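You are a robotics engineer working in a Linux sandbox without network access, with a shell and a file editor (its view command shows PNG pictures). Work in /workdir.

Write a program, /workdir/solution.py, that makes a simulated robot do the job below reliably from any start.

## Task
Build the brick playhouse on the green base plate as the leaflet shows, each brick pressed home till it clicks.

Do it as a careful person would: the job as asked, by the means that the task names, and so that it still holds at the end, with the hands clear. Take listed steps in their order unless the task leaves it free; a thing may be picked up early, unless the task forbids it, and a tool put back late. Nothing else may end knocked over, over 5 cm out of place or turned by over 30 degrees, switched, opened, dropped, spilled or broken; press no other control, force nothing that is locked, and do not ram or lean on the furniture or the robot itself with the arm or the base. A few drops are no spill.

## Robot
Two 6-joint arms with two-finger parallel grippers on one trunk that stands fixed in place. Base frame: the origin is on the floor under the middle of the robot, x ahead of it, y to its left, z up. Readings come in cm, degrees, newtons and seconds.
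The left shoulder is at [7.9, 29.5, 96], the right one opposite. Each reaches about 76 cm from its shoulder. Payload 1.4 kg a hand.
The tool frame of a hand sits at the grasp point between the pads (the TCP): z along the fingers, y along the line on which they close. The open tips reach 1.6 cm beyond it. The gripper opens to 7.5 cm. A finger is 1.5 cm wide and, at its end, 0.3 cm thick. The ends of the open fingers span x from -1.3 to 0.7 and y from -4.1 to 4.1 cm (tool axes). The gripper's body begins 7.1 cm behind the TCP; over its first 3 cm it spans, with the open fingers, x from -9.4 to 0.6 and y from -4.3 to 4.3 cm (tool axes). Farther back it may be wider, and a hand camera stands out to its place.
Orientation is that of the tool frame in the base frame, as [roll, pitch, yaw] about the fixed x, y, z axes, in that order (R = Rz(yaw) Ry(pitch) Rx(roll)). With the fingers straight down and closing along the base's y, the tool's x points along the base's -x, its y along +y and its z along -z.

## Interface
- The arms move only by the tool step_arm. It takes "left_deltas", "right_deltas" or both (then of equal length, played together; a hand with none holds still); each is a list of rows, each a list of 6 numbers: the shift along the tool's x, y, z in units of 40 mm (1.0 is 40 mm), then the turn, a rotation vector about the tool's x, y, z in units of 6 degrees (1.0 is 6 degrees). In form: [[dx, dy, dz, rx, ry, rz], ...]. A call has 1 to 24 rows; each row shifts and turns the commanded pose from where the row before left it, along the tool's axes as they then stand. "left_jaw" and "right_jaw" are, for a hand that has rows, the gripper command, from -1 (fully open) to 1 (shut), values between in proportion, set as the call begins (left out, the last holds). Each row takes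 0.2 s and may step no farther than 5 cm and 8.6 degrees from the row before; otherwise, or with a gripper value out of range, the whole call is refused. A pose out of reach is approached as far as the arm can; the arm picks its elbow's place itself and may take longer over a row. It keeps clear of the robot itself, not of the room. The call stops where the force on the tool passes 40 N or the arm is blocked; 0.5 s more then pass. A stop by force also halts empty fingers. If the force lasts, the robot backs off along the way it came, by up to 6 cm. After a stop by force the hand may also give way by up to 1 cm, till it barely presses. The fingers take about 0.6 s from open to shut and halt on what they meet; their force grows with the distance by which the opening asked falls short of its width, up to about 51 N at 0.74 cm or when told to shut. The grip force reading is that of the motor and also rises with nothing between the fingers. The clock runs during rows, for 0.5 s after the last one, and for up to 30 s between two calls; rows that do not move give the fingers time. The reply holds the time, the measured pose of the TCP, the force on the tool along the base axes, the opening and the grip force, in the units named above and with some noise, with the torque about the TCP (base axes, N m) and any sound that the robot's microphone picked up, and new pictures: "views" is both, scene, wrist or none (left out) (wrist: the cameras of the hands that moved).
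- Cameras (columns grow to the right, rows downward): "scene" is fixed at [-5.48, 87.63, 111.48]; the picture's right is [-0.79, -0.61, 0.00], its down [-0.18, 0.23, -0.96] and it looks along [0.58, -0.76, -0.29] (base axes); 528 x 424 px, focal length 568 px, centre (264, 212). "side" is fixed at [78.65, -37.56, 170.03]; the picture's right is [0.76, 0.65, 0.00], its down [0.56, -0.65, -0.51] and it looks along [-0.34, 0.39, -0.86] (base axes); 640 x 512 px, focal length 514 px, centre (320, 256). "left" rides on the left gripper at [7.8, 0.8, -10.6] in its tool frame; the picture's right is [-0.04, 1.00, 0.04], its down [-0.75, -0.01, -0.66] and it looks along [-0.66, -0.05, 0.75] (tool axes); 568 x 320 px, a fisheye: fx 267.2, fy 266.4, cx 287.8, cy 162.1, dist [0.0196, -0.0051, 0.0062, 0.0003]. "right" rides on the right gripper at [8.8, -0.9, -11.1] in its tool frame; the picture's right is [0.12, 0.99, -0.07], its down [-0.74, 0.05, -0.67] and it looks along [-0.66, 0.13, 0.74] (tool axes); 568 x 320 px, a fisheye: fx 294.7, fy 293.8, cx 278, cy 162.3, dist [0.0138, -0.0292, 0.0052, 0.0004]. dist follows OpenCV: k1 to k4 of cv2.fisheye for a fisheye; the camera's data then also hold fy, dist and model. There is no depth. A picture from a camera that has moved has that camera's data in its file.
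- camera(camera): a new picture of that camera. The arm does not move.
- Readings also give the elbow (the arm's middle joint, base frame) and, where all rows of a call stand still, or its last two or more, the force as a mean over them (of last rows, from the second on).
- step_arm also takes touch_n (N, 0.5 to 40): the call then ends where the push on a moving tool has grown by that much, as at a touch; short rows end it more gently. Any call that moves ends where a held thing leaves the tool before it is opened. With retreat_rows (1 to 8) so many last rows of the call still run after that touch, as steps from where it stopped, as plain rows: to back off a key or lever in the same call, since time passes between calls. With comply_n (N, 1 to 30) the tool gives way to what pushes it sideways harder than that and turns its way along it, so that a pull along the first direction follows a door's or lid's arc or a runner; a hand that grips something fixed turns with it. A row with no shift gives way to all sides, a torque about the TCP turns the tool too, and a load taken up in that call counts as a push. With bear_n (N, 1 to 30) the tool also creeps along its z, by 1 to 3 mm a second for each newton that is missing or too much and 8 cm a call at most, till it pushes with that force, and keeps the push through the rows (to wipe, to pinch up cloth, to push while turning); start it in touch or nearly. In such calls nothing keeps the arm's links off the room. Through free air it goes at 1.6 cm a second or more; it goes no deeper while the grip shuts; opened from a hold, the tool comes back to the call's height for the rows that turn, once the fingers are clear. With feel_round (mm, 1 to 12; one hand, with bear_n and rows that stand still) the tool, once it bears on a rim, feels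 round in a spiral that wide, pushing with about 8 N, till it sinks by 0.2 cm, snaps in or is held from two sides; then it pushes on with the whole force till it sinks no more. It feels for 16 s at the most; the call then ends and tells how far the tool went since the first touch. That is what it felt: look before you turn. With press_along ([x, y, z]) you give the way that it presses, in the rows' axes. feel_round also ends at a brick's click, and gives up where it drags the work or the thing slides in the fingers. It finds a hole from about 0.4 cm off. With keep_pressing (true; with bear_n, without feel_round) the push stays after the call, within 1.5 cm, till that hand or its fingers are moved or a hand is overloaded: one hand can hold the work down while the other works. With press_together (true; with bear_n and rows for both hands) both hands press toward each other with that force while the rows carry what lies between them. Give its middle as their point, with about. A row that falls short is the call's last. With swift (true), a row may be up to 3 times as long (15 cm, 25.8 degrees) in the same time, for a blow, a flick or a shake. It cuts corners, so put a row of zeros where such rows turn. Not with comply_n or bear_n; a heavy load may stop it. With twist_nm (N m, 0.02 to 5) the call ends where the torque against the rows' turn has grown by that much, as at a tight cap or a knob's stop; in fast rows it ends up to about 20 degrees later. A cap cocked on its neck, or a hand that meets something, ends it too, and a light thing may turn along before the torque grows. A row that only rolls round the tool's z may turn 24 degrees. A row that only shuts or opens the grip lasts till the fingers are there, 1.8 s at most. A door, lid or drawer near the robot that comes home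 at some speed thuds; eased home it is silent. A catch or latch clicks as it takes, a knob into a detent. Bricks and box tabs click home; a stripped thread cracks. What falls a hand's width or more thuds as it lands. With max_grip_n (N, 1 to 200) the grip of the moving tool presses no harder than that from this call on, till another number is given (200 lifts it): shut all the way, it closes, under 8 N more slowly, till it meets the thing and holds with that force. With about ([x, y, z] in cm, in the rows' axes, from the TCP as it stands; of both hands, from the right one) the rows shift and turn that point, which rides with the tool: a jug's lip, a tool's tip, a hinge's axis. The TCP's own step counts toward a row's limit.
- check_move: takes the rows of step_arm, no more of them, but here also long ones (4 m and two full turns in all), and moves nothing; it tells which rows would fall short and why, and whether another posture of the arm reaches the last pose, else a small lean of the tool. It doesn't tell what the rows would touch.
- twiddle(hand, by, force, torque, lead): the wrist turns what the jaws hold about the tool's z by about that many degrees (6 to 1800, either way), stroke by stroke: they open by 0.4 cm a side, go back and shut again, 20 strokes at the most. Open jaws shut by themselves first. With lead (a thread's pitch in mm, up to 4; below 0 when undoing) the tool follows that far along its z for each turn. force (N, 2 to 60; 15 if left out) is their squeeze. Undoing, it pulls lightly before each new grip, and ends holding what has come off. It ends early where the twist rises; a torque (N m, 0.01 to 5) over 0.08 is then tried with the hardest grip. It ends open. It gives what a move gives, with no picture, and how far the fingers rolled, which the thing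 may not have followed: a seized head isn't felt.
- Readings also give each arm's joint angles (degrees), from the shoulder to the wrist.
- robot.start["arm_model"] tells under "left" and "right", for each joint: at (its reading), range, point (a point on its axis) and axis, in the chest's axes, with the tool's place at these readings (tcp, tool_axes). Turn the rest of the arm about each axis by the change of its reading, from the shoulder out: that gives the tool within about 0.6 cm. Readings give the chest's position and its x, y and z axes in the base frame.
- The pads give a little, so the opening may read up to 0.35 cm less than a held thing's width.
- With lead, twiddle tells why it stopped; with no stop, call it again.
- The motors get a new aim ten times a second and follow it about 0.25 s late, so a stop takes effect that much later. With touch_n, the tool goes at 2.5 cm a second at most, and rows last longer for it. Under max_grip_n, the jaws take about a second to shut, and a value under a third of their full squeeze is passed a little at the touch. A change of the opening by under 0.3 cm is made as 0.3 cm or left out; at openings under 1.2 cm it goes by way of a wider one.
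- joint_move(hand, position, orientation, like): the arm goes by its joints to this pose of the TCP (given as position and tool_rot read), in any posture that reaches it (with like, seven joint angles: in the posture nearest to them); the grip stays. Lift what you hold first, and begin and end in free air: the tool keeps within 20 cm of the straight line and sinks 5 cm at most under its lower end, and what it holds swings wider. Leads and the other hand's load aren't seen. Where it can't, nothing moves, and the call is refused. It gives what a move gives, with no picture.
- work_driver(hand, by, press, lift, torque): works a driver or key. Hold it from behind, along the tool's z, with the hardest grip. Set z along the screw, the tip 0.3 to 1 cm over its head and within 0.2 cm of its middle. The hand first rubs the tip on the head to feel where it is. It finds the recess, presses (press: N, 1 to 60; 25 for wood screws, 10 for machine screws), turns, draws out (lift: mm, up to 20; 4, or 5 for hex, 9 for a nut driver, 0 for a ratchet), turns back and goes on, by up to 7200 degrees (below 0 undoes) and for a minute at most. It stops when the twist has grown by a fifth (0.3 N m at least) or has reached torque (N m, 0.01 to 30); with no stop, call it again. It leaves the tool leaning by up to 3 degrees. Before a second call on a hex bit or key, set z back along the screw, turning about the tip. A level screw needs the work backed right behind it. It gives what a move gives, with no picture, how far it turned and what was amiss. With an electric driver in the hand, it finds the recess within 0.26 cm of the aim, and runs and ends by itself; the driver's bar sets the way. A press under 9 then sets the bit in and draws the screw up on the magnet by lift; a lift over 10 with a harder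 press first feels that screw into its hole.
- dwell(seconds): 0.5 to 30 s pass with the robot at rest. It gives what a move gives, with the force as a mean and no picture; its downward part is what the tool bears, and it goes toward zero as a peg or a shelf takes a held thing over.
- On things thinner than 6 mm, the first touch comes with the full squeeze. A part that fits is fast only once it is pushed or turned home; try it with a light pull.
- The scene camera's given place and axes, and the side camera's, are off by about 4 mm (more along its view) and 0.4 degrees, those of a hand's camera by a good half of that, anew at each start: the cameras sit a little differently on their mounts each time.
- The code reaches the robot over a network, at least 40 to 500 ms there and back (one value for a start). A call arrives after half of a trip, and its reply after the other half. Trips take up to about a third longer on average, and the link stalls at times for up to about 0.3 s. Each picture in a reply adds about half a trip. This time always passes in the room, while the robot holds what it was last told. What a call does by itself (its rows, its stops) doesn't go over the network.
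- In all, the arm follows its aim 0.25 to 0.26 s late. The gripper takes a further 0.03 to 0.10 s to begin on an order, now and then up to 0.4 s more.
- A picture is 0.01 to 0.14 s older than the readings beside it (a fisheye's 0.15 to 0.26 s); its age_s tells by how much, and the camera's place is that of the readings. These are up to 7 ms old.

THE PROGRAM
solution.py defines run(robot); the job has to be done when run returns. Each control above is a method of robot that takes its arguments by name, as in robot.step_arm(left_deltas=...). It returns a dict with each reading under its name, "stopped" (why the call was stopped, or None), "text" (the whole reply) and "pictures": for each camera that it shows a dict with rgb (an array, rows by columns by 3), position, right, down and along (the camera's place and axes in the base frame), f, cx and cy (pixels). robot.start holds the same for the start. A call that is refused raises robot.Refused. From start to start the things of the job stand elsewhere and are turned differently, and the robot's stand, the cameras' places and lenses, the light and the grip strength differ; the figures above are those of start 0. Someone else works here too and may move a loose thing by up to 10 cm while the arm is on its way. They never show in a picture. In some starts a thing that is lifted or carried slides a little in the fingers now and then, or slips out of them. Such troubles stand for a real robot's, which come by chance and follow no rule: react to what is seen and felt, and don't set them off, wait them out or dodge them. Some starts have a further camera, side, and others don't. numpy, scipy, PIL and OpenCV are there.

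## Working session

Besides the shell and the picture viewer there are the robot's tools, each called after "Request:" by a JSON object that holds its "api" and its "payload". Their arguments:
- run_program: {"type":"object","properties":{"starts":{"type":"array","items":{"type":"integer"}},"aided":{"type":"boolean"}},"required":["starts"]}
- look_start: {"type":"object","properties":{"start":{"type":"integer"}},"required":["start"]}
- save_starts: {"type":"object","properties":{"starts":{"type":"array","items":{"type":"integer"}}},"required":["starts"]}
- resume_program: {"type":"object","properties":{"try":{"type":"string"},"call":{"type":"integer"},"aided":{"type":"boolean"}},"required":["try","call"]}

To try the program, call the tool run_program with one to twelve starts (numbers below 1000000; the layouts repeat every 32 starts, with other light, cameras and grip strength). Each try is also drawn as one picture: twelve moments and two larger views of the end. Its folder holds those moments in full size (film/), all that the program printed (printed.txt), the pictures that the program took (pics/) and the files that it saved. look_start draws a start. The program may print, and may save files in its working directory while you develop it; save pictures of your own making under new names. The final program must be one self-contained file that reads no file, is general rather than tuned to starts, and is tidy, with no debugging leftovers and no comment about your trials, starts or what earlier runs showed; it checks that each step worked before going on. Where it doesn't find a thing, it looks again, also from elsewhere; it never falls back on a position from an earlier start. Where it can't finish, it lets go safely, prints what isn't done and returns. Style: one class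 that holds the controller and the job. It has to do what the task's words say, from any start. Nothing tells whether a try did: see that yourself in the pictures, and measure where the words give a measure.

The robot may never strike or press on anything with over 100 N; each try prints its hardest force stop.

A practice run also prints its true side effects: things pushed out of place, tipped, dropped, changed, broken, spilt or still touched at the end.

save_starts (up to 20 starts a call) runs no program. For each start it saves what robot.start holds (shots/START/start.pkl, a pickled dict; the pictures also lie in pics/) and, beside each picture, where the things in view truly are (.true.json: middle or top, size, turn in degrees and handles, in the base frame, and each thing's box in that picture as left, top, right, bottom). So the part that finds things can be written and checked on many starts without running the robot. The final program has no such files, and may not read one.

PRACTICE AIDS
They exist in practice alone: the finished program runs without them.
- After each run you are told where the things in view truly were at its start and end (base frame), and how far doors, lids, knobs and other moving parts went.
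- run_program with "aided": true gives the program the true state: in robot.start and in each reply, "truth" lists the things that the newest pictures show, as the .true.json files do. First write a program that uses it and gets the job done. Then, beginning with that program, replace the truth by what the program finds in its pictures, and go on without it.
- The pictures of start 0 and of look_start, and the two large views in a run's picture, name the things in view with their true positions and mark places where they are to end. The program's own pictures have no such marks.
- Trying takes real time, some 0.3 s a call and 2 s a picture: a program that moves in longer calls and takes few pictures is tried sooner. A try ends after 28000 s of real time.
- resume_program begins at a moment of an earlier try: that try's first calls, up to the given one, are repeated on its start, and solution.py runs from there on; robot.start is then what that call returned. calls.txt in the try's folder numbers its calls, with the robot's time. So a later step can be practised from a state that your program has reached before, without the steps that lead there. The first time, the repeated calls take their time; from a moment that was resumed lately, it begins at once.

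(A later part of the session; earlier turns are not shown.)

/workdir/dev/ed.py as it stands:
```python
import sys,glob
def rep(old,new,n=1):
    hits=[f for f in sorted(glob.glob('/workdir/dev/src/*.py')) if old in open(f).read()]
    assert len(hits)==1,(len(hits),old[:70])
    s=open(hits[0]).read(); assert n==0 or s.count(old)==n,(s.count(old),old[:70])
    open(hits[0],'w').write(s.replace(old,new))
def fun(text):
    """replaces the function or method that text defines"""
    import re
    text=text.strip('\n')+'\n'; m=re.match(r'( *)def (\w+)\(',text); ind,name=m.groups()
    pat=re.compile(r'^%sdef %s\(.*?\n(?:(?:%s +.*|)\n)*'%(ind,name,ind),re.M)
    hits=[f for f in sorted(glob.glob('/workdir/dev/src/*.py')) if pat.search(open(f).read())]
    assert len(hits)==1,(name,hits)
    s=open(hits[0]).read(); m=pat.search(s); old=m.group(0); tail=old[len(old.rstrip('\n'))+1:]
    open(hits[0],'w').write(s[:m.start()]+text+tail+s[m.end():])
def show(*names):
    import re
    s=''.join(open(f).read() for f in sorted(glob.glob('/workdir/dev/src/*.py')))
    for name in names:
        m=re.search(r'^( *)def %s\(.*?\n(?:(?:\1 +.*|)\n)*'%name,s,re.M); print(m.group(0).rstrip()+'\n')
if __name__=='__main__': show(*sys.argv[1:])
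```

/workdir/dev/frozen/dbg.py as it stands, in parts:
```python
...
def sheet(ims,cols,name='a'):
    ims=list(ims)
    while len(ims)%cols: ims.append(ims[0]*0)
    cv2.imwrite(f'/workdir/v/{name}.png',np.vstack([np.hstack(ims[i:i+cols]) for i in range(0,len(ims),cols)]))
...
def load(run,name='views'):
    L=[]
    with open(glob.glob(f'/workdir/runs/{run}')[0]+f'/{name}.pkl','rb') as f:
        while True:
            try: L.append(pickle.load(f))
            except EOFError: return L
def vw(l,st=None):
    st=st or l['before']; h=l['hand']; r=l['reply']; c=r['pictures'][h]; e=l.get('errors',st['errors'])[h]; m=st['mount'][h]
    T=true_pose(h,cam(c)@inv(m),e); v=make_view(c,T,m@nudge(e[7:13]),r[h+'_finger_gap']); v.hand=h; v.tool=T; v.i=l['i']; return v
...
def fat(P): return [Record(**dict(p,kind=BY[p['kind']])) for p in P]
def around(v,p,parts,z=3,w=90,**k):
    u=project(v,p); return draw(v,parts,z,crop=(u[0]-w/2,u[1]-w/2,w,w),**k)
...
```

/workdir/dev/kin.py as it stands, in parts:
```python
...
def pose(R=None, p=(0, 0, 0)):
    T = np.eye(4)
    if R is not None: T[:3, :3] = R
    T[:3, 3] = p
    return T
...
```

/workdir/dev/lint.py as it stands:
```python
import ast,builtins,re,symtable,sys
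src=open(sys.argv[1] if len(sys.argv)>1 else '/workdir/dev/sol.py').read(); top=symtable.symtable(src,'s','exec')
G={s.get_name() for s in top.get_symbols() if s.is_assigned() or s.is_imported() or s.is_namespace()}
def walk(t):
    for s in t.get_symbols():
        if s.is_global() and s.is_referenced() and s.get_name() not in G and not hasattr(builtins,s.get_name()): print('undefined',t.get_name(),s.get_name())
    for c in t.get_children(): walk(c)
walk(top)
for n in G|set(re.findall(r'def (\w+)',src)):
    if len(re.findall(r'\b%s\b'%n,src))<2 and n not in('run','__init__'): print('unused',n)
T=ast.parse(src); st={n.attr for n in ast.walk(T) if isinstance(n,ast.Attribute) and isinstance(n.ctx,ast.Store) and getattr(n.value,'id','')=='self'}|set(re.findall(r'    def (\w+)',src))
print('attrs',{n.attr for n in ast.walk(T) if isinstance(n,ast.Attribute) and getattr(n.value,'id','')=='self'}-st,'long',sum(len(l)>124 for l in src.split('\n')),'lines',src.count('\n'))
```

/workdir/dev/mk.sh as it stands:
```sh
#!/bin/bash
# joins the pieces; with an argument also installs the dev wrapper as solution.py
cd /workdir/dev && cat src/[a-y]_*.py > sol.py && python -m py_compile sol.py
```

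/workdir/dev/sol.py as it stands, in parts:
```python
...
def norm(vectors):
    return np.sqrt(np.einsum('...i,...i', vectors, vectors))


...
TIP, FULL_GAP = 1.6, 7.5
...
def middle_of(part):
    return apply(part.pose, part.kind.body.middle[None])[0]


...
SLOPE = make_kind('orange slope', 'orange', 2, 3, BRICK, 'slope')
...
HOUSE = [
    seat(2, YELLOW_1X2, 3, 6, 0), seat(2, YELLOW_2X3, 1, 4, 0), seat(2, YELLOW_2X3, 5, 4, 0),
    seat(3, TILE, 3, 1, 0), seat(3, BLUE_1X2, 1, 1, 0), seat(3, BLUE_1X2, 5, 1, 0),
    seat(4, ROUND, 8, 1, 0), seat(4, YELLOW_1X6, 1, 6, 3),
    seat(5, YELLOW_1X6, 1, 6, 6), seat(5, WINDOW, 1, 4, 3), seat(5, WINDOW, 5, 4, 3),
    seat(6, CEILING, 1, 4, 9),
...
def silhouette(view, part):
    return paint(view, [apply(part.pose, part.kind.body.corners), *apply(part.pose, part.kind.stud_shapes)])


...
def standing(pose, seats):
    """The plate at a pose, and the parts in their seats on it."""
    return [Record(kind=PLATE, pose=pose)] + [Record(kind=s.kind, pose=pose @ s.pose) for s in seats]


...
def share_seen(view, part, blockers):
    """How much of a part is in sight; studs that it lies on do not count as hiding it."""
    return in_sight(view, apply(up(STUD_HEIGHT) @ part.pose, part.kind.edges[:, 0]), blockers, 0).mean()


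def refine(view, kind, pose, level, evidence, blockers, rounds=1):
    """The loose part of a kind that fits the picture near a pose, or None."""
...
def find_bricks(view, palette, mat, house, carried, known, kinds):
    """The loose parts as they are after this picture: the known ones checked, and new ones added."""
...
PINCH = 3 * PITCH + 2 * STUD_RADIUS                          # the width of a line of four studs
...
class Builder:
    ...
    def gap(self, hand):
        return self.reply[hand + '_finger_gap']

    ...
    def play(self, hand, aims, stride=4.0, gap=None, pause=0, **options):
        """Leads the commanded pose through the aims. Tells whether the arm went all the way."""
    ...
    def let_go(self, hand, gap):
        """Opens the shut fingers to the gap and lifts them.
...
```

```bash
cd /workdir; awk '/=== 13 /,0' runs/039_start360/log.txt | cut -c1-170 | head -40; dev/pv 039_start360:176,177,179,183,185,190,191,192,193 >/dev/null 2>&1; cd dev; python ed.py press_home off_seat best_press set_on add_brick
```

```text
[575|176] === 13 orange slope t 1216.3 cpu 90 min 44.4
[575|176] pick orange slope [37.17 12.43 76.18] lean 14 sc 0.83
[583|177]   grip right sc 0.81 slant 14 miss [-0.01 -0.11  0.01] {'right': -0.11, 'left': 0.05}
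[586|178]   held sc 0.78 [ 0.14  0.07  0.01  0.    0.31 -0.  ] gap 4.67
[589|179]   held sc 0.76 [ 0.   -0.01 -0.04  0.01  0.1  -0.01] gap 4.67
[589|179]   seat [-0.53 -0.17  4.05] aside [0.06 0.53] rot [-0.   0.3 -0.6] Fz 0.5
[593|180]   held sc 0.75 [-0.01 -0.   -0.12  0.   -4.09 -0.  ] gap 4.67
[593|180]   seat [ 0.19 -0.29  0.43] aside [ 0.22 -0.21] rot [-0.  -3.9  0.4] Fz 4.5
[594|181]   held sc 0.75 [-0.    0.    0.04  0.    0.09 -0.  ] gap 4.67
[594|181]   seat [-0.07 -0.15  0.45] aside [0.09 0.06] rot [-0.1 -1.4  0.1] Fz 4.9
[595|182]   held sc 0.75 [-0.    0.    0.01  0.    0.11 -0.  ] gap 4.67
[595|182]   seat [-0.04 -0.18  0.46] aside [0.12 0.03] rot [-0.2 -0.4  0. ] Fz 3.4
[596|183]   held sc 0.75 [ 0.09 -0.    0.02  0.01  3.43 -0.01] gap 4.67
[596|183]   seat [ 0.03 -0.18  0.57] aside [ 0.06 -0.03] rot [-0.1  3.4 -0.2] Fz 4.3
[597|184]   held sc 0.76 [-0.06  0.    0.05  0.   -0.07 -0.  ] gap 4.67
[597|184]   seat [ 0.   -0.19  0.35] aside [ 0.18 -0.02] rot [ 1.  -0.1 -0.4] Fz 2.7
[597|184]   engaged True [] slant 0
[601|186]   off 0.38 [-0.24 -0.38  0.61] right slant 9
[607|188]   off 0.37 [-0.31 -0.26  0.44] right slant 9
[612|190]   off 0.40 [-0.33 -0.26  0.43] right slant 9
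step 7: the orange slope has not clicked; trying again
[620|194] pick orange slope [38.43 40.17 75.95] lean 12 sc 0.84
[628|195]   grip left sc 0.79 slant 12 miss [ 0.13 -0.02  0.  ] {'right': -0.11, 'left': 0.05}
[631|196]   held sc 0.83 [-0.06 -0.04 -0.05 -0.   -0.15  0.  ] gap 4.67
[631|196]   put down [44.13 26.54 75.65] lean 0 tip 0
[631|196]   vanished [('orange slope', array([41., -7., 84.]))]
[633|197]   held sc 0.79 [-0.01  0.02  0.01  0.    0.02  0.  ] gap 4.67
[644|200] pick orange slope [44.13 26.54 76.61] lean 0 sc 0.80
[652|201]   grip left sc 0.91 slant 11 miss [ 0.09 -0.04  0.13] {'right': -0.11, 'left': 0.05}
[655|202]   held sc 0.83 [-0.05 -0.05  0.08  0.   -0.25 -0.  ] gap 4.67
[658|203]   held sc 0.75 [-0.02 -0.01  0.04  0.01 -0.02 -0.01] gap 4.67
[658|203]   seat [-1.73  1.82  3.  ] aside [ 1.48 -1.88] rot [ 4.5  4.4 -1.2] Fz 11.6
step 7: the orange slope is not over its seat; trying again
[660|204]   held sc 0.75 [ 0.   -0.01 -0.   -0.    0.07 -0.  ] gap 4.67
[660|204]   seat [-0.2   0.31  3.36] aside [ 0.05 -0.23] rot [ 1.   1.4 -0.6] Fz -0.4
[663|205]   held sc 0.75 [-0.01  0.   -0.    0.   -0.08 -0.  ] gap 4.67
[663|205]   seat [ 0.07 -0.26  2.75] aside [-0.53  0.08] rot [-1.4 -1.9 -0. ] Fz 10.1
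[664|206]   held sc 0.75 [ 0.01  0.   -0.01 -0.    0.1  -0.  ] gap 4.67
[664|206]   seat [-0.07  0.02  2.7 ] aside [-0.25 -0.08] rot [-0.4 -1.   0.1] Fz 11.0
[665|207]   held sc 0.75 [-0.   -0.    0.01  0.    0.03 -0.01] gap 4.67
    def press_home(self, place):
        """Takes the next step in pressing a brick that has been let go on its studs. Tells whether it is home.

        Where clicks are still due, the one that was heard may have been another brick's, so the picture has to agree.
        """
        kind, landing = place.kind, self.landing
        self.picture(self.working)
        if self.clicked() and self.clicks_due() <= 0:
            return True
        heard = self.sounds[landing.sounds:]
        along = (0, 0, 0.25, -0.25, 0, 0)[landing.presses] * kind.size[0] * (kind is not SLOPE)
        press, view = self.over_top(place, along)
        part, off, height = self.off_seat(view, place)
        if height < 0.07 and off < 0.3 and landing.presses > (0 if self.clicked() else 1 if 'click' in heard else 4):
            return True
        if self.clicked() and landing.presses > 1 and not (part and height > 0.3 and off > 0.15):
            return True
        if landing.presses == 5 and landing.pulled and off < 0.55:
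            return True
        astray = off > (0.55 if landing.presses < 2 or landing.pulled else 0.33) and not self.clicked()
        if landing.presses == 5 or astray:
            self.sight_house(view)
            self.unpressed, self.loose = [], self.loose + [part] * bool(part)
            self.miss(press.pose[:3, 3])
            raise RuntimeError(f'the {kind.name} has not clicked')
        landing.presses += 1
        self.press_down(press, kind, max(landing.presses - 1 - heard.count('pop'), 0))
        return False

    def off_seat(self, view, place):
        """The last brick as a picture shows it, and how far its top is off: across the line of sight, and upward."""
        plate = view.pose @ view.plate
        others = standing(plate, self.built)[1:]
        evidence = evidence_for(view, self.palette[view.hand], place.kind, others)
        part = fitted(view, place.kind, plate @ place.pose, np.eye(4), (0.3, 0.3, 0.3, 3, 3, 3), evidence, others)
        if not part or part.score < 0.4:
            return None, np.inf, np.inf
        part.level, part.detail, part.score = True, 0, max(part.score, SURE + 0.03)
        miss = (part.pose - plate @ place.pose)[:3] @ (0, 0, place.kind.size[2], 1)
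        return part, norm(np.cross(miss, unit((view.pose - part.pose)[:3, 3]))), miss[2]

    def best_press(self, point):
        """The best way to set the shut fingertips on a point of the house: hand, pose and the tip's point."""
        yaws, pitches = grid(range(0, 360, 90), range(-30, 31, 5)).T
        axes, options = self.plate @ turn(Z, yaws) @ FINGERS_DOWN @ turn(Y, pitches), []
        for hand in SIDE:
            tips = np.outer(np.clip(-axes[:, 2, 0] / 0.1, -1, 1), 0.55 * X) + (TIP + self.longer.get(hand, 0)) * Z
            poses = shift(point - apply(axes, tips[:, None])[:, 0]) @ axes
            near = (poses[:, :3, 1] @ self.tool(hand)[:3, 1] > 0.9) & (norm((poses - self.tool(hand))[:, :3, 3]) < 8)
            costs = self.costs(hand, up(1) @ poses) + self.costs(hand, up(3) @ poses) + np.abs(pitches) / 12
            costs += yaws % 180 / 90 + 2 * ~near
            best = costs.argmin()
            options.append(Record(hand=hand, pose=poses[best], tip=tips[best], near=near[best], cost=costs[best]))
        return min(options, key=lambda option: option.cost)

    def set_on(self, place):
        """Sets the held brick on its seat and lets go, or else puts it down for a better grip."""
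        held, self.keep_free = self.held, []
        cost, way_round = self.seat_costs(held.hand, place, self.plate, self.held_grip(), held.width)
        if not held.square or cost[0] > REGRIP + 1:
            stop = self.best_stop(place, self.plate)
            if not held.square or cost[0] > min(stop.cost + 1, DEAD_END):
                self.put_down(stop)
                return
        over_seat, landed = self.approach(place, way_round[0]), True
        try:
            landed = self.land(*over_seat)
        except RuntimeError as trouble:
            print(f'step {place.step}: {trouble}; letting go, as the studs may hold the brick')
        if not landed and not self.sticks():
            raise RuntimeError(f'the {place.kind.name} does not go onto its studs')
        self.leave_on_studs()
        self.unpressed = [place]

    def add_brick(self, place):
        """Fills a seat. If that makes another brick pop loose, those round it are pressed till it has clicked again."""
        self.old_sounds = len(self.sounds)
        self.persist(f'step {place.step}', self.next_brick, place)
        beside = [other for other in self.built[::-1] if touching(other, place) or other.pose[2, 3] == place.pose[2, 3]]
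        self.built.append(self.unpressed.pop())
        if self.clicks_due() > 0:
            suspects = sorted(beside + [place], key=lambda other: not touching(other, place))
            self.persist(f'step {place.step}', self.press_again, suspects)
        if self.clicks_due() > 0:
            print(f'step {place.step}: more pops than clicks were heard, so the bricks there were pressed again')
```

View /workdir/v/a.png

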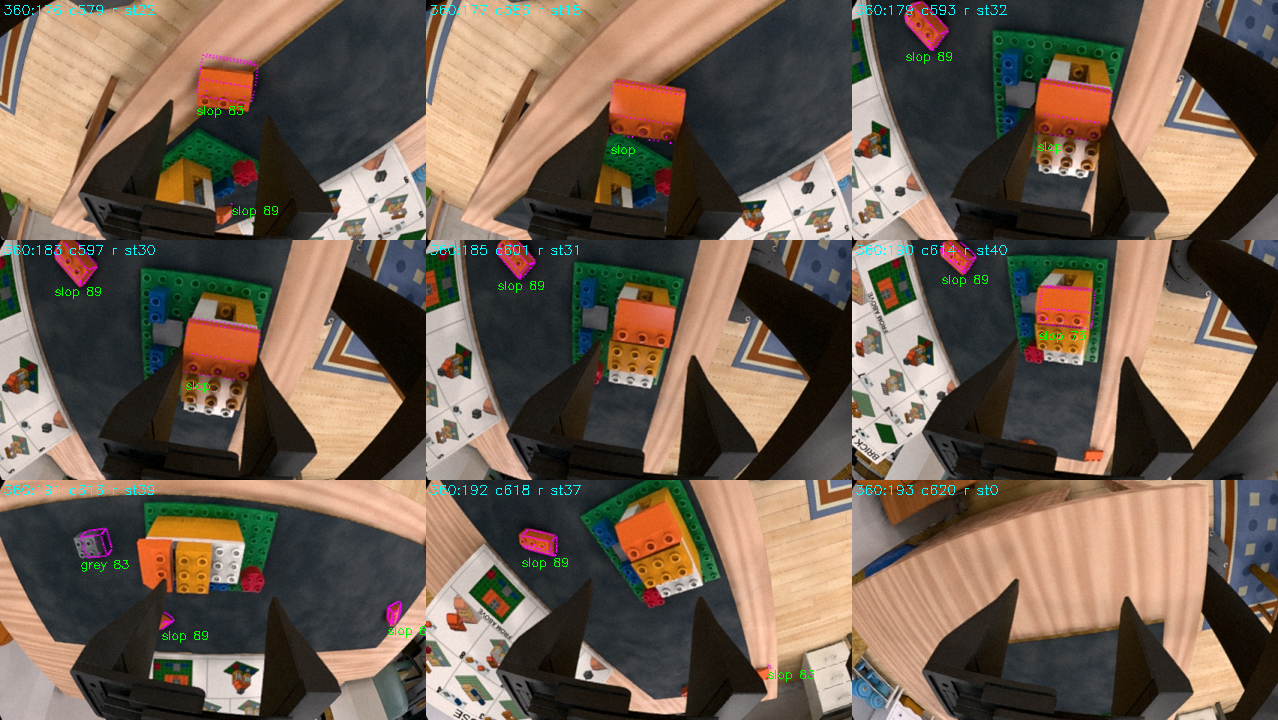

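```bash
cd /workdir/dev; python ed.py see_again scan hover miss missing next_brick make_way house; cat dbg.py
```

```text
    def see_again(self, part, hand):
        """The part as a new picture shows it."""
        view, point = self.picture(hand), middle_of(part)
        part.detail = 0
        self.scan(view)
        self.loose = [other for other in self.loose if other is not part]
        near = [other for other in self.loose if other.kind is part.kind and norm(middle_of(other) - point) < 3]
        if not near:
            self.miss(point)
            raise RuntimeError(f'the {part.kind.name} is not where it was')
        return min(near, key=lambda other: norm(middle_of(other) - point))

    def scan(self, view):
        """Brings the list of loose bricks up to date from a picture, and notes where missing ones were last seen."""
        kinds = [kind for kind in KINDS if kind.name in self.needed()]
        house = standing(view.pose @ view.plate, self.built)
        before = [part for kind in kinds for part in self.sure(kind)]
        self.loose = find_bricks(view, self.palette[view.hand], self.mat, house, self.carried(), self.loose, kinds)
        self.vanished += [part for part in before if part_clearance(self.loose, middle_of(part)) > 0]
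        self.vanished = [part for part in self.vanished if self.missing(part.kind)]
        self.searched += np.minimum(detail_at(view, self.area) / 11, 1) ** 5 * in_sight(view, self.area, house[1:])

    def hover(self, hand, pose, part, gap):
        """Goes to a pose over a part, or as far from it as the hand's camera needs to show all of the part."""
        back, higher, pitches = grid(sorted(range(-6, 9), key=abs), (0, 2, 4, 6), (0, 10, 20)).T
        poses = (shift(np.outer(back, unit(pose[:3, 0] * (1, 1, 0)))) @ up(higher + 0.2 * np.abs(back))
                 @ pose @ turn(Y, pitches))
        cameras, points = poses @ self.mount[hand], apply(part.pose, part.kind.edges[:, 0])
        seen = apply(inv(cameras), points)
        costs = np.hypot(back, 1.5 * higher) / 100 + pitches / 120
        costs += np.maximum((-seen[..., 1] / seen[..., 2]).max(axis=1) - 0.48, 0)
        costs += [behind(BEAM, points, eye, 0.2).mean() for eye in cameras[:, :3, 3]]
        room = self.clearance(apply(poses, hand_points(round(gap), 2))).min(axis=1)
        costs += 2 * ((self.costs(hand, poses) >= NEVER) | (room < np.clip(room[0], 0.6, 1.2)))
        self.travel(hand, poses[costs.argmin()], gap)

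    def miss(self, point):
        """Notes that a brick is no longer at a point, so that the search begins again round it."""
        self.searched = np.minimum(self.searched + 0.5, (norm(self.area - point) / 22) ** 3)
        self.doubts = []

    def missing(self, kind):
        known = self.sure(kind) + [part for part in self.carried() if part.kind is kind]
        return len(known) < self.needed().count(kind.name)

    def next_brick(self, place):
        """Takes the next step in filling a seat. Tells whether its brick is home."""
        if self.unpressed:
            return self.press_home(place)
        if not self.held:
            self.fetch(place)
        elif self.held.kind is place.kind:
            self.set_on(place)
        else:
            self.put_by(self.plate)
        return False

    def make_way(self, part, point):
        """Moves the nearest thing that may keep a hand with a part from a point, or finds that it is not there."""
        for other in sorted(self.loose, key=lambda other: part_clearance([other], point, 20)):
            if other is part or norm(middle_of(other) - point) > 14:
                continue
            if other.score < 0.65:
                if not self.look_closer(other):
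                    self.loose = [kept for kept in self.loose if kept is not other]
                return
            if self.best_grip(other).cost < DEAD_END:
                self.keep_free = [Record(kind=PLATE, pose=shift(*point[:2], self.plate[2, 3]))]
                self.move_aside(other, self.plate)
                return
        self.doubts = []
        raise RuntimeError(f'there is no way to bring the {part.kind.name} to its seat')

    def house(self):
        return [] if self.plate is None else standing(self.plate, self.built + self.unpressed)

import sys,pickle,glob,json,time; sys.path.insert(0,'/workdir/dev')
from sol import *
import sol
np.set_printoptions(precision=2, suppress=True, linewidth=190)
NAMES={'green base plate':PLATE,'yellow two-by-three brick':YELLOW_2X3,'yellow one-by-two brick':YELLOW_1X2,'grey two-by-two building tile':TILE,'blue one-by-two brick':BLUE_1X2,'yellow one-by-six brick':YELLOW_1X6,'red round brick':ROUND,'white one-by-two window frame':WINDOW,'white three-by-six building plate':CEILING,'orange two-by-three sloped brick':SLOPE}
def rd(r,h):
    T=shift(r[h+'_position']); T[:3,:3]=Rotation.from_euler('xyz',r[h+'_tool_rot'],degrees=True).as_matrix(); return T
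def cam(c):
    T=shift(c['position']); T[:3,:3]=np.array([c['right'],c['down'],c['along']]).T; return T
def tpart(t):
    k=NAMES[t['name']]
    return Record(kind=k,pose=shift(*t['centre'][:2],t['foot_top_z'][0])@turn(Z,t['yaw']+(90 if k is YELLOW_2X3 else 0)),t=t)
def draw(view,parts,z=3,blockers=(),crop=None,label=True,mask=True):
    im=cv2.resize(view.lens['rgb'][...,::-1],None,fx=z,fy=z,interpolation=cv2.INTER_CUBIC)
    if mask:
        m=cv2.resize(view.open.view(np.uint8),None,fx=z,fy=z,interpolation=cv2.INTER_NEAREST)
        cv2.drawContours(im,cv2.findContours(m,cv2.RETR_LIST,cv2.CHAIN_APPROX_SIMPLE)[0],-1,(255,128,0),1)
    for p in parts:
        P,_,o,S=visible_features(view,p,[q for q in (*parts,*blockers) if q is not p])
        for u in project(view,np.vstack([P,S])): cv2.circle(im,tuple(np.rint(((u+.5)*z-.5)*8).astype(int)),6 if z>1.6 else 2,(255,0,255),-1,cv2.LINE_AA,3)
        if label and len(P):
            u=project(view,P); cv2.putText(im,p.kind.name.split()[1][:4]+(' %d'%(100*p.score) if hasattr(p,'score') else ''),(int(u[:,0].min()*z),int(u[:,1].max()*z+11)),0,.4,(0,255,0),1)
    if crop is not None:
        x,y,w,h=[int(c*z) for c in crop]; im=cv2.copyMakeBorder(im,h,h,w,w,0); im=im[y+h:y+2*h,x+w:x+2*w]
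        if im.shape[:2]!=(h,w): im=np.zeros((h,w,3),'u1')
    return np.ascontiguousarray(im)
def sheet(ims,cols,name='a'):
    ims=list(ims)
    while len(ims)%cols: ims.append(ims[0]*0)
    cv2.imwrite(f'/workdir/v/{name}.png',np.vstack([np.hstack(ims[i:i+cols]) for i in range(0,len(ims),cols)]))
def tag(im,s): return cv2.putText(im,str(s),(3,14),0,.45,(255,255,0),1)
def load(run,name='views'):
    L=[]
    with open(glob.glob(f'/workdir/runs/{run}')[0]+f'/{name}.pkl','rb') as f:
        while True:
            try: L.append(pickle.load(f))
            except EOFError: return L
def vw(l,st=None):
    st=st or l['before']; h=l['hand']; r=l['reply']; c=r['pictures'][h]; e=l.get('errors',st['errors'])[h]; m=st['mount'][h]
    T=true_pose(h,cam(c)@inv(m),e); v=make_view(c,T,m@nudge(e[7:13]),r[h+'_finger_gap']); v.hand=h; v.tool=T; v.i=l['i']; return v
BY={k.name:k for k in KINDS+[PLATE]}
def fat(P): return [Record(**dict(p,kind=BY[p['kind']])) for p in P]
def around(v,p,parts,z=3,w=90,**k):
    u=project(v,p); return draw(v,parts,z,crop=(u[0]-w/2,u[1]-w/2,w,w),**k)
def builder(run,call):
    import wrap
    n=run.split('start')[1]; d=glob.glob(f'/workdir/runs/{run}')[0]
    C=[c for c in load(run,'calls') if c['n']<=call]
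    b=wrap.make(sol)(Record(start=pickle.load(open('/workdir/shots/0/start.pkl','rb')),n=0)); b.restore(f'{d}/state{call}.pkl'); b.reply=dict(C[-1]['reply'],pictures={}); return b
def first(run,n):
    L=[]
    with open(f'/workdir/runs/{run}/views.pkl','rb') as f:
        for _ in range(n):
            try: L.append(pickle.load(f))
            except EOFError: break
    return L
```

```bash
cd /workdir/dev; cat src/e_bricks.py
```

```text
# ---------------------------------------------------------------- finding loose bricks

def tones(tints, neutral):
    """How much warmer and how much greener some tints are than a neutral one."""
    red, green, blue = np.moveaxis(tints / neutral / (tints / neutral).sum(axis=-1, keepdims=True), -1, 0)
    return red - blue, green - 1 / 3


def palette_of(views, mat):
    """How the mat, the table and the yellow bricks look to one camera."""
    places = apply(mat.pose, grid(np.arange(-mat.half[0] - 5, mat.half[0], 0.6),
                                  np.arange(-mat.half[1] - 8, mat.half[1] + 8, 0.6), [0]))
    beyond = off_mat(mat, places)
    on, off = (np.vstack([sample(np.dstack([view.tint, view.light]), project(view, own))[in_sight(view, own, [])]
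                          for view in views]) for own in (places[beyond < -1.5], places[beyond > 2]))
    *tint, light = np.median(on, axis=0)
    warmth, green = tones(on[:, :3], tint)
    # The hues of yellow, orange and red shift together; they keep their distances.
    hues, choices = (green / np.maximum(warmth, 0.1))[warmth > 0.38], np.linspace(-0.07, 0.2, 55)
    support = sum(np.sqrt(np.exp(-((hues - choices[:, None] + less) / 0.03) ** 2).sum(axis=1))
                  for less in (0, 0.15, 0.39))
    return Record(tint=tint, light=light, wood=np.median(tones(off[:, :3], tint)[0]), yellow=choices[support.argmax()])


def colours_in(view, palette):
    """For each colour of brick, how much each pixel speaks for it (1) or against it (-1)."""
    (warmth, green), light = tones(view.tint, palette.tint), np.log(view.light / palette.light)
    warm, redder = (warmth - max(0.37, palette.wood + 0.1)) / 0.05, palette.yellow * warmth - green
    signs = {'yellow': [warm, warm + (redder + 0.005) / 0.012, (0.04 - redder) / 0.015],
             'orange': [warm, (redder - 0.025) / 0.015, (0.15 - redder) / 0.02],
             'red': [(warmth - 0.25) / 0.05, (redder - 0.12) / 0.03],
             'blue': [(-0.14 - warmth) / 0.05, (0.07 - green) / 0.03],
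             'grey': [(min(0.15, 0.035 + palette.wood / 2) - warmth) / 0.02, (warmth + 0.06) / 0.02,
                      (0.03 - np.abs(green)) / 0.01, (light - 0.27) / 0.1]}
    colours = {colour: np.clip(np.min(terms, axis=0), -1, 1).astype(np.float32) for colour, terms in signs.items()}
    unclaimed = np.max(list(colours.values()), axis=0) <= 0
    for colour, evidence in colours.items():
        evidence[ndimage.binary_fill_holes(evidence > 0) & (unclaimed if colour == 'grey' else evidence <= 0)] = 0.5
    return colours


def detail_at(view, points):
    """How well things at these points show: in pixels to the cm, and less where seen at a slant."""
    return pixels_per_cm(view, points) * np.clip(1.25 * unit(view.pose[:3, 3] - points)[..., 2], 0, 1)


def supports(mat, house, eye, point, radius):
    """What a part of that radius, seen in line with a point, may lie on: surfaces, and if they are surely level."""
    floor = shift(*point[:2], mat.pose[2, 3])
    beyond = float(off_mat(mat, point))
    found = [floor] * (beyond < 1) + [up(-MAT_THICKNESS) @ floor] * (beyond > 0)
    level = not -1 < beyond < radius + 0.5
    if not level:
        downhill = unit(off_mat(mat, point + 0.1 * np.eye(3)) - beyond)
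        found += [up(-0.4) @ floor @ turn(np.cross(Z, downhill), angle) for angle in (14, 28)]
    for part in house[::-1]:
        top = middle_of(part)[2] + part.kind.size[2] / 2 + STUD_HEIGHT
        over = eye + (point - eye) * (top + 0.7 - eye[2]) / (point[2] - eye[2])
        beside = float(outside(part.kind.body, apply(inv(part.pose), over[None] - (0.8 + STUD_HEIGHT) * Z))[0])
        if beside < radius:
            return found * (beside > 0) + [up(top - floor[2, 3]) @ floor, up(FLAT + STUD_HEIGHT) @ floor], False
    return found, level


def judge(view, part, result, evidence):
    """How well a fitted part explains the picture: about 0.8 where it is right."""
    inside = silhouette(view, part).view(np.uint8)
    width = 2 * int(0.2 * pixels_per_cm(view, middle_of(part))) + 7
    around = cv2.dilate(inside, np.ones((width, width))) > cv2.dilate(inside, np.ones((5, 5)))
    own = evidence[inside > 0]
    filled, spilt = (own > 0).sum() / ((own != 0).sum() + 1), (evidence[around] > 0).sum() / (around.sum() + 1)
    studs = (result.studs.sum() + 0.3) / (len(result.studs) + 0.5)
    share = 0.4 if len(part.kind.studs) else 1
    edges = (result.outline.sum() + share * result.inner.sum()) / (len(result.outline) + share * len(result.inner) + 1)
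    return 0.6 * edges + 0.22 * filled - 0.3 * spilt + 0.25 * studs


def fitted(view, kind, pose, axes, spread, evidence, blockers, rounds=2):
    """A part fitted from a pose that is in doubt by spread along and about the axes, with its score."""
    starts, found = [(pose, evidence, 0.45)], []
    if not len(kind.studs):
        # The sides of a tile may look like the mat, which makes its top pass for the whole of it.
        to_eye = unit(view.pose[:3, 3] - pose[:3, 3])
        starts += [(shift(step * to_eye * (1, 1, 0)) @ pose, None, 0.2) for step in (0, 0.3, 0.6)]
    for start, cue, reach in starts:
        part, moved = Record(kind=kind, pose=start), np.zeros(6)
        for window in (reach, 0.2)[:rounds]:
            result = fit(view, [part], shift(middle_of(part) - axes[:3, 3]) @ axes, spread, blockers, window, cue)
            if result is None:
                break
            part.pose, moved = result.motion @ part.pose, moved + result.step
        else:
            part.score = judge(view, part, result, evidence) - 0.004 * norm(moved[2:5] / spread[2:5]) ** 2
            found.append(part)
    return max(found, key=lambda part: part.score, default=None)


def share_seen(view, part, blockers):
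    """How much of a part is in sight; studs that it lies on do not count as hiding it."""
    return in_sight(view, apply(up(STUD_HEIGHT) @ part.pose, part.kind.edges[:, 0]), blockers, 0).mean()


def refine(view, kind, pose, level, evidence, blockers, rounds=1):
    """The loose part of a kind that fits the picture near a pose, or None."""
    spread = (0.7, 0.7, 0.25, 0.8, 0.8, 12) if level else (0.7, 0.7, 0.4, 10, 10, 12)
    part = fitted(view, kind, pose, np.eye(4), spread, evidence, blockers, rounds if level else 2)
    if part and part.score > 0.55 and kind.size[0] > FULL_GAP:
        slipped = [fitted(view, kind, part.pose @ shift(way * PITCH * X), np.eye(4), spread, evidence, blockers, 1)
                   for way in (1, -1)]
        part = max([part] + [other for other in slipped if other and other.score > part.score + 0.02],
                   key=lambda part: part.score)
    if part:
        part.level, part.score = level, part.score - 0.04 * round(lean(part.pose) / 100)
        part.seen = share_seen(view, part, blockers)
        part.detail = detail_at(view, middle_of(part)) * part.seen ** 2
    return part


def between_pads(kind, pose):
    """A part's pose in the tool frame once the pads have turned it square to themselves and centred it."""
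    closing = pose[1, :3]
    face = np.eye(3)[np.abs(closing).argmax()] * closing
    if kind.shape == 'round' and not face[2]:
        face = closing * (1, 1, 0)
    axis, middle = np.cross(pose[:3, :3] @ unit(face), Y), apply(pose, kind.hull.middle[None])[0]
    return shift(middle * (1, 0, 1)) @ turn(unit(axis), np.degrees(np.arcsin(norm(axis)))) @ shift(-middle) @ pose


def evidence_for(view, palette, kind, others):
    """Which pixels speak for a kind's colour and which against it, leaving out other parts of that colour."""
    evidence = colours_in(view, palette)[kind.colour] * view.open
    for part in others:
        if part.kind.colour == kind.colour:
            evidence[silhouette(view, part) & (evidence > 0)] = 0
    return evidence


def fit_held(view, held, palette, house):
    """The held part as a picture shows it: where it was, unless another place between the pads is clearly better."""
    view = Record(**{**vars(view), 'open': past_hand(view, held.width + 0.7)})
    evidence = evidence_for(view, palette, held.kind, house[1:])
    wobble = 1.5 if held.kind is WINDOW and held.width < 2 else 0.05     # a fingertip may sink into the opening
    spin = 8 if held.kind is ROUND else wobble

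    def fit_from(pose, doubt, handicap):
        spread = doubt, 0.2, doubt, wobble, 12 * doubt ** 1.5, spin
        part = (fitted(view, held.kind, view.tool @ pose, view.tool, spread, evidence, house[1:], 1 + (doubt > 0.2))
                or Record(score=0, pose=view.tool @ pose))
        step, ray = (part.pose - view.tool @ held.pose)[:3, 3], unit((part.pose - view.pose)[:3, 3])
        if held.doubt < 0.1 and abs(step @ ray) > 0.2 + 2 * norm(np.cross(step, ray)):
            handicap += 0.1                              # a leap along the line of sight is rather a slip of the fit
        return Record(score=part.score - handicap, pose=inv(view.tool) @ part.pose)

    found = [fit_from(held.pose, held.doubt, 0), fit_from(held.pose, 0.5, 0.025)]
    if max(part.score for part in found) < held.score - 0.05:
        found += [fit_from(shift(x, 0, z + 1) @ turn(Y, pitch) @ up(-1) @ held.pose, 0.5, 0.11)
                  for x, z, pitch in grid((-0.7, 0, 0.7), (-0.3, 0.4), (-16, 0, 16))]
    return max(found, key=lambda part: part.score)


def identify(view, pixel, evidence, kinds, mat, house, blockers):
    """The part that best explains a patch of colour round a pixel, or None."""
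    point, found = on_level(view, pixel, mat.pose[2, 3] + 0.7), []
    for downs in (slice(0, 1), slice(1, None)):
        guesses = []
        for kind in kinds:
            (surfaces, level), own = supports(mat, house, view.pose[:3, 3], point, kind.body.radius), []
            for surface, down in itertools.product(surfaces, kind.downs[downs]):
                if abs(down[2]) == 1 or lean(surface) < 1:
                    yaws = np.arange(0, 360 / (kind.symmetry if abs(down[2]) == 1 else 1), 36 / kind.body.radius)
                    poses = surface @ turn(Z, yaws) @ resting(kind, down)
                    middle = apply(poses[0], kind.body.middle[None])[0]
                    poses = shift(on_level(view, pixel, middle[2]) - middle) @ poses
                    poses, gains = slide_onto(view, evidence[kind.colour], kind, poses, 0.85 * kind.body.radius)
                    other = np.argmax(poses[:, :3, :3].reshape(-1, 9) @ poses[0, :3, :3].ravel() < 2.7)
                    own += [Record(gain=gains[n], kind=kind, pose=poses[n], level=level) for n in {0, other}]
            guesses += sorted(own, key=lambda guess: -guess.gain)[:4]
        for guess in guesses:
            if guess.gain > max(0.55 * max(guess.gain for guess in guesses), 1.2):
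                found.append(refine(view, guess.kind, guess.pose, guess.level, evidence[guess.kind.colour], blockers))
        found = [part for part in found if part]
        if any(part.score > 0.78 for part in found):
            break
    for part in sorted(found, key=lambda part: -part.score)[:3 * all(part.score < 0.72 for part in found)]:
        found += filter(None, [refine(view, part.kind, part.pose, False, evidence[part.kind.colour], blockers)])
    return max(found, key=lambda part: part.score, default=None)


def find_bricks(view, palette, mat, house, carried, known, kinds):
    """The loose parts as they are after this picture: the known ones checked, and new ones added."""
    colours, kept, unsure = colours_in(view, palette), [], []
    places = on_level(view, np.moveaxis(np.indices(view.light.shape)[::-1], 0, -1), mat.pose[2, 3] + 0.7)
    scales, ahead = pixels_per_cm(view, places), (places - mat.pose[:3, 3]) @ mat.pose[:3, 0]
    wanted = (off_mat(mat, places) < 16) & (np.abs(ahead) < mat.half[0] + 6) & (detail_at(view, places) > 6.5)
    wanted &= off_leaflet(mat, places) > 1
    free = view.open & (off_leaflet(mat, places) > -0.5)

    def claim(part):
        free[cv2.dilate(silhouette(view, part).view(np.uint8), np.ones((3, 3))) > 0] = False

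    def admit(part, least):
        if part and part.score > least:
            claim(part)
            rivals = [other for other in kept if part_clearance([other], middle_of(part)) < 0.3]
            apart = part_clearance(fixed[1:], middle_of(part)) > 0.2 and off_leaflet(mat, middle_of(part)) > 0.7
            if apart and part.seen > 0.5 and all(part.score > rival.score for rival in rivals):
                kept[:] = [other for other in kept if not any(other is rival for rival in rivals)] + [part]

    fixed = house + carried
    for part in fixed[1:]:
        claim(part)
    for old in sorted(known, key=lambda part: -pixels_per_cm(view, middle_of(part))):
        seen = share_seen(view, old, fixed + kept)
        detail = detail_at(view, middle_of(old)) * seen ** 2
        if seen > 0.6 and detail > min(0.8 * old.detail, 10):
            new = refine(view, old.kind, old.pose, old.level, colours[old.kind.colour] * free, fixed + kept, 2)
            if not new or new.score < (0.76 if detail < 1.4 * old.detail else 0.86):
                unsure.append(new)
                continue
            old = new
        kept.append(old)
        claim(old)
    for colour in sorted({kind.colour for kind in kinds}, reverse=True):
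        tried = np.zeros_like(free)
        for _ in range(8):
            mask = cv2.morphologyEx(((colours[colour] > 0) & free).view(np.uint8), cv2.MORPH_CLOSE, np.ones((3, 3)))
            depth = cv2.distanceTransform(mask, cv2.DIST_L2, 3) / scales * (wanted & ~tried)
            _, deepest, _, pixel = cv2.minMaxLoc(depth)
            if deepest < 0.5:
                break
            family = ('yellow', 'orange') if colour in ('yellow', 'orange') else (colour,)
            part = identify(view, pixel, {name: colours[name] * free for name in family},
                            [kind for kind in kinds if kind.colour in family], mat, house, fixed + kept)
            tried |= norm(places - places[pixel[::-1]]) < 2.5
            admit(part, 0.5)
    for part in unsure:
        admit(part, 0.62)
    return kept
```

```bash
cd /workdir/dev; python ed.py sight_seat held_low press_in_hand check_grip fetch sure look_closer over_top press_down; cat > /tmp/s1.py <<'EOF'
import glob,re,numpy as np
rows=[]
for f in sorted(glob.glob('/workdir/runs/03[3-9]_*/log.txt')):
    T=open(f).read()
    for b in re.split(r'(?m)^(?=\[\d+\|\d+\] ===)',T)[1:]:
        L=b.split('\n'); seat=L[0].split()[2]
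        for i,l in enumerate(L):
            if 'engaged True []' in l:
                S=[re.match(r'.*seat \[(.*?)\] aside \[(.*?)\] rot \[(.*?)\] Fz (\S+)',x) for x in L[:i]]; S=[s for s in S if s]
                m=np.array(S[-1][1].split(),float); a=np.array(S[-1][2].split(),float)
                offs=[float(x.split()[2]) for x in L[i:] if ' off ' in x]
                rows.append((np.linalg.norm(m[:2]),f.split('/')[3],seat,m,a,float(S[-1][4]),len(S),offs[:6]))
rows.sort(key=lambda r:-r[0]); print(len(rows))
for r in rows[:25]: print('%.2f'%r[0],*r[1:])
print([ '%.2f'%r[0] for r in rows[25::10]])
print([(r[1],r[2],round(r[0],2),r[-1]) for r in rows if len(r[-1])>2])
EOF
python /tmp/s1.py
```

```text
    def sight_seat(self, seat, loaded=True):
        """From one picture of both the held part and the house: the tool's goal, and how far the part is from it."""
        view = self.picture(self.held.hand, loaded)
        self.check_grip(view)
        tool = self.tool(view.hand)
        goal = self.sight_house(view) @ seat.pose @ inv(self.held.pose) @ inv(view.tool) @ tool
        miss, ray = ((tool - goal) @ self.held.pose)[:3, 3], (view.pose - view.tool @ self.held.pose)[:3, 3]
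        # A picture tells least along its rays; the height of what the part rests on makes up for that.
        level = seat.wall - 0.06 if 0 < seat.wall < miss[2] + 0.18 else LEAD_IN
        slides = np.clip(miss[2] - np.linspace(level, min(miss[2], level), 6), -0.7, 0.25)
        asides = (miss - np.outer(slides, ray / ray[2])) * (1, 1, 0)
        twist = step_of(tool @ inv(goal))[3:]
        return Record(goal=goal, miss=miss, aside=asides[0], least=norm(asides).min(), twist=twist)

    def held_low(self):
        return apply(self.held_grip()[0], FINGER_RIM)[:, 2].min() < STUD_HEIGHT + 0.1 or self.held.kind.size[2] == FLAT

    def press_in_hand(self, seat, seen, stuck):
        """Presses down the held brick, which the studs seem to have caught. Tells whether it may be let go."""
        hand, point = self.held.hand, self.held.pose[:3, 3]
        if self.held_low():
            # Pressed home, it would leave the fingertips jammed between itself and the next studs.
            return self.push(hand, up(LEAD_IN) @ seen.goal, point, -5 * Z, stride=0.6)
        forces = np.outer([min(21 + 3 * stuck, 29)] * 6 + [3], -Z)
        self.push(hand, seen.goal, point, forces, stride=0.9, pause=1, views='wrist')
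        return self.clicked() or stuck > 1 or self.sight_seat(seat).miss[2] < seen.miss[2] - 0.1

    def check_grip(self, view):
        """Sees how the held part now sits between the fingers."""
        held = self.held
        if self.gap(held.hand) < held.width - 0.9:
            raise RuntimeError(f'the {held.kind.name} has slipped out')
        found = fit_held(view, held, self.palette[held.hand], standing(view.pose @ view.plate, self.built))
        if found.score > 0.45:
            held.pose, held.doubt = found.pose, 0.08
        held.score = max(found.score, 0.75)

    def fetch(self, place):
        """Picks up the brick that is best for a seat, or else deals with something that is in the way."""
        parts = self.find(place.kind)
        on_plate = [part for part in parts if part_clearance(self.house()[:1], middle_of(part) * (1, 1, 0)
                                                             + self.plate[2, 3] * Z) < 0.5]
        parts = on_plate or parts
        outlooks = [self.outlook(place, self.plate, part) for part in parts]
        costs = [self.best_grip(part, outlook.onward).cost for part, outlook in zip(parts, outlooks)]
        part, outlook = parts[np.argmin(costs)], outlooks[np.argmin(costs)]
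        if min(costs) < DEAD_END:
            self.grasp(part, outlook.onward)
            if on_plate and self.landing and self.sticks():
                self.leave_on_studs()
                self.unpressed, self.landing.presses, self.landing.pulled = [place], 2, True
            else:
                self.lift()
        elif not self.look_closer(part):
            seat_is_free = outlook.from_stop.min() < DEAD_END
            self.make_way(part, middle_of(part) if seat_is_free else (self.plate @ place.pose)[:3, 3])

    def sure(self, kind, least=SURE):
        """The loose bricks of a kind that fit their pictures best, as many as are needed at the most."""
        parts = [part for part in self.loose if part.kind is kind and part.score > least]
        return sorted(parts, key=lambda part: -part.score)[:self.needed().count(kind.name)]

    def look_closer(self, part):
        """Takes a close look at a part, unless it has had two. Tells whether it did."""
        point = middle_of(part)
        looks = sum(norm(point - other) < 3 for other in self.doubts)
        if looks < 2:
            self.doubts.append(point)
            part.detail = 0
            self.scan(self.look_at(point, 20, next(self.yaws)))
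        return looks < 2

    def over_top(self, place, x=0.0, y=0.0):
        """Brings a hand near a point on top of a brick of the house. Gives the way to press there, and a picture."""
        for _ in range(3):
            view = self.picture(self.working)
            point = view.pose @ view.plate @ place.pose @ shift(x, y, place.kind.hull.corners[:, 2].max())
            press = self.attempt = self.best_press(point[:3, 3])
            if press.near:
                return press, view
            self.travel(press.hand, up(3) @ press.pose, FULL_GAP)
        raise RuntimeError(f'no hand gets over the {place.kind.name}')

    def press_down(self, press, kind, harder):
        """Presses a brick with the shut fingertips, which leaves it free to sit level."""
        hand, studs = press.hand, min(kind.size[:2].prod() / PITCH ** 2, 10)
        force = min((11 + 1.9 * studs) * 1.3 ** harder, 39)
        self.follow(hand, [up(2) @ press.pose], gap=0, pause=1)
        self.settle(hand, up(1.2) @ press.pose, 0.15, 0.5)
        self.touches += 1
        forces = np.outer((0, 2, force, force, force, 0), -Z)
        self.push(hand, self.leading(hand, press.pose), press.tip, forces, stride=1)
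        self.follow(hand, [up(3) @ press.pose], stride=1.5)
        self.play(hand, [], gap=FULL_GAP, pause=3, views='wrist')

306
0.56 033_start282 5 [-0.2  -0.52 -0.8 ] [-0.02 -0.05] 0.5 8 [0.06]
0.52 033_start272 10 [ 0.27  0.45 -0.04] [-0.3   0.02] 1.7 10 [inf, 0.04]
0.40 036_start316 4 [-0.07  0.39  0.  ] [-0.07  0.03] 1.1 3 [0.16, 0.13, 0.18, 0.12, 0.26, 0.23]
0.39 037_start334 4 [ 0.35 -0.17 -0.61] [ 0.09 -0.02] 0.3 3 [0.03]
0.33 038_start346 0 [-0.14 -0.3  -0.54] [ 0.15 -0.01] 0.2 7 [0.03]
0.32 039_start357 4 [-0.07 -0.31  0.03] [-0.07 -0.03] 2.6 12 [0.18]
0.29 038_start351 10 [ 0.26 -0.12 -0.12] [0.09 0.02] 3.6 25 [0.18]
0.28 037_start332 16 [ 0.28 -0.04 -0.16] [0.02 0.02] -0.1 4 [0.14]
0.26 039_start343 16 [-0.04  0.26 -0.12] [0.01 0.01] 3.7 3 [0.13]
0.26 036_start319 12 [0.14 0.22 0.34] [0.25 0.04] 5.2 6 [0.07, 0.11, 0.09, 0.12, 0.1, 0.11]
0.25 037_start340 16 [ 0.05  0.25 -0.11] [0.   0.04] 2.3 5 [0.16]
0.25 039_start357 3 [0.25 0.   0.04] [-0.01 -0.01] 4.4 3 [0.15]
0.24 038_start347 16 [ 0.1   0.22 -0.07] [-0.    0.05] 4.1 4 [0.18, 0.08, 0.09]
0.24 038_start350 5 [-0.06 -0.23  0.  ] [0.07 0.  ] 1.9 3 [0.13]
0.23 039_start354 3 [ 0.23 -0.01  0.1 ] [ 0.   -0.01] 3.1 3 [0.19]
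0.22 038_start349 3 [ 0.21 -0.08  0.09] [ 0. -0.] 1.3 5 [0.15]
0.22 038_start346 10 [ 0.21 -0.05  0.21] [-0.15 -0.01] 3.8 3 [0.15]
0.21 036_start316 3 [ 0.21 -0.03  0.13] [-0.   -0.02] 2.5 5 [0.19]
0.20 037_start341 13 [-0.02  0.2  -0.25] [ 0.22 -0.01] 1.6 5 [0.02]
0.19 037_start334 3 [ 0.19 -0.03  0.02] [-0.03  0.  ] 1.9 4 [0.15]
0.19 039_start359 14 [-0.03 -0.19 -0.12] [ 0.26 -0.01] 6.5 4 [0.02]
0.19 039_start360 13 [ 0.   -0.19  0.35] [ 0.18 -0.02] 2.7 6 [0.38, 0.37, 0.4]
0.19 036_start319 8 [-0.11 -0.15  0.59] [0.08 0.03] 4.4 4 [0.06, inf, 0.04, 0.01]
0.18 039_start353 16 [0.03 0.18 0.03] [0.45 0.  ] 3.4 5 [0.04]
0.18 037_start335 14 [ 0.18 -0.01 -0.02] [0.15 0.05] 3.0 5 [0.08]
['0.17', '0.15', '0.13', '0.12', '0.11', '0.11', '0.10', '0.09', '0.09', '0.08', '0.08', '0.07', '0.07', '0.06', '0.06', '0.05', '0.05', '0.04', '0.04', '0.03', '0.03', '0.03', '0.02', '0.02', '0.02', '0.01', '0.01', '0.01', '0.00']
[('036_start316', '4', np.float64(0.4), [0.16, 0.13, 0.18, 0.12, 0.26, 0.23]), ('036_start319', '12', np.float64(0.26), [0.07, 0.11, 0.09, 0.12, 0.1, 0.11]), ('038_start347', '16', np.float64(0.24), [0.18, 0.08, 0.09]), ('039_start360', '13', np.float64(0.19), [0.38, 0.37, 0.4]), ('036_start319', '8', np.float64(0.19), [0.06, inf, 0.04, 0.01]), ('037_start340', '11', np.float64(0.13), [0.26, 0.28, 0.29, 0.34, 0.15, 0.05]), ('036_start327', '16', np.float64(0.13), [0.14, 0.38, 0.35]), ('033_start268', '5', np.float64(0.05), [0.13, 0.13, 0.1, 0.08, 0.14, 0.12]), ('036_start327', '11', np.float64(0.04), [0.12, 0.07, 0.02]), ('037_start338', '15', np.float64(0.04), [0.13, 0.08, 0.08]), ('036_start319', '11', np.float64(0.0), [0.12, 0.08, 0.01])]
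```

```bash
cd /workdir/dev; cat > /tmp/e2.py <<'EOF'
import sys; sys.path.insert(0,'/workdir/dev')
from ed import rep, fun
rep("""            new = refine(view, old.kind, old.pose, old.level, colours[old.kind.colour] * free, fixed + kept, 2)
""","""            own = free | view.open & silhouette(view, old) if seen > 0.8 else free     # it may hide some of the house
            new = refine(view, old.kind, old.pose, old.level, colours[old.kind.colour] * own, fixed + kept, 2)
""")
rep("self.play(hand, [], gap=0, pause=2)\n        if abs(self.gap(hand) - PINCH", "self.play(hand, [], gap=shutting(PINCH), pause=2)\n        if abs(self.gap(hand) - PINCH")
rep("self.let_go(hand, self.gap(hand) + 0.42)", "self.let_go(hand, self.gap(hand) + 0.42 * (self.gap(hand) > shutting(PINCH) + 0.1))")
rep("self.play(hand, [], gap=0, pause=3)\n        if not grip.width", "self.play(hand, [], gap=shutting(grip.width), pause=3)\n        if not grip.width")
rep("""            self.play(hand, [], gap=0, pause=1)
            self.play(hand, [], gap=slack_gap""","""            self.play(hand, [], gap=width - 1.2, pause=1)
            self.play(hand, [], gap=slack_gap""")
rep('''    return min(width + (0.36 if width == PINCH else more), FULL_GAP)
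''','''    return min(width + (0.36 if width == PINCH else more), FULL_GAP)


def shutting(width):
    """The gap asked for in a grip; fingers that missed a pinch and shut all the way could jam between the studs."""
    return width - 1.2 if width == PINCH else 0
''')
EOF
python /tmp/e2.py && sh mk.sh && python lint.py; grep -n "gap=0" src/*.py; cat > /tmp/t1.py <<'EOF'
from dbg import *
L=load('039_start360')
ims=[]
old=[p for p in fat(L[190]['before']['loose']) if p.pose[2,3]>80]
print(old[0].pose, old[0].score)
for i in (190,191,192):
    l=L[i]; st=l['before']; v=vw(l)
    house=standing(l['plate'],HOUSE[:13])
    o=Record(**vars(old[0])); o.detail=0
    print(i,'seen',share_seen(v,o,house))
    R=find_bricks(v,st['palette'][v.hand],st['mat'],house,[],[o],[SLOPE])
    print([(p.kind.name,middle_of(p),round(p.score,2)) for p in R])
    ims.append(around(v,middle_of(o),R,z=3,w=140))
sheet(ims,3)
EOF
PYTHONPATH=/workdir/dev python /tmp/t1.py
```

```text
attrs set() long 0 lines 2191
src/o_build.py:162:        self.follow(hand, [up(2) @ press.pose], gap=0, pause=1)Traceback (most recent call last):
  File "/tmp/t1.py", line 1, in <module>
    from dbg import *
  File "/workdir/dev/dbg.py", line 2, in <module>
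    from sol import *
  File "/workdir/dev/sol.py", line 10, in <module>
    import cv2
ModuleNotFoundError: No module named 'cv2'
```

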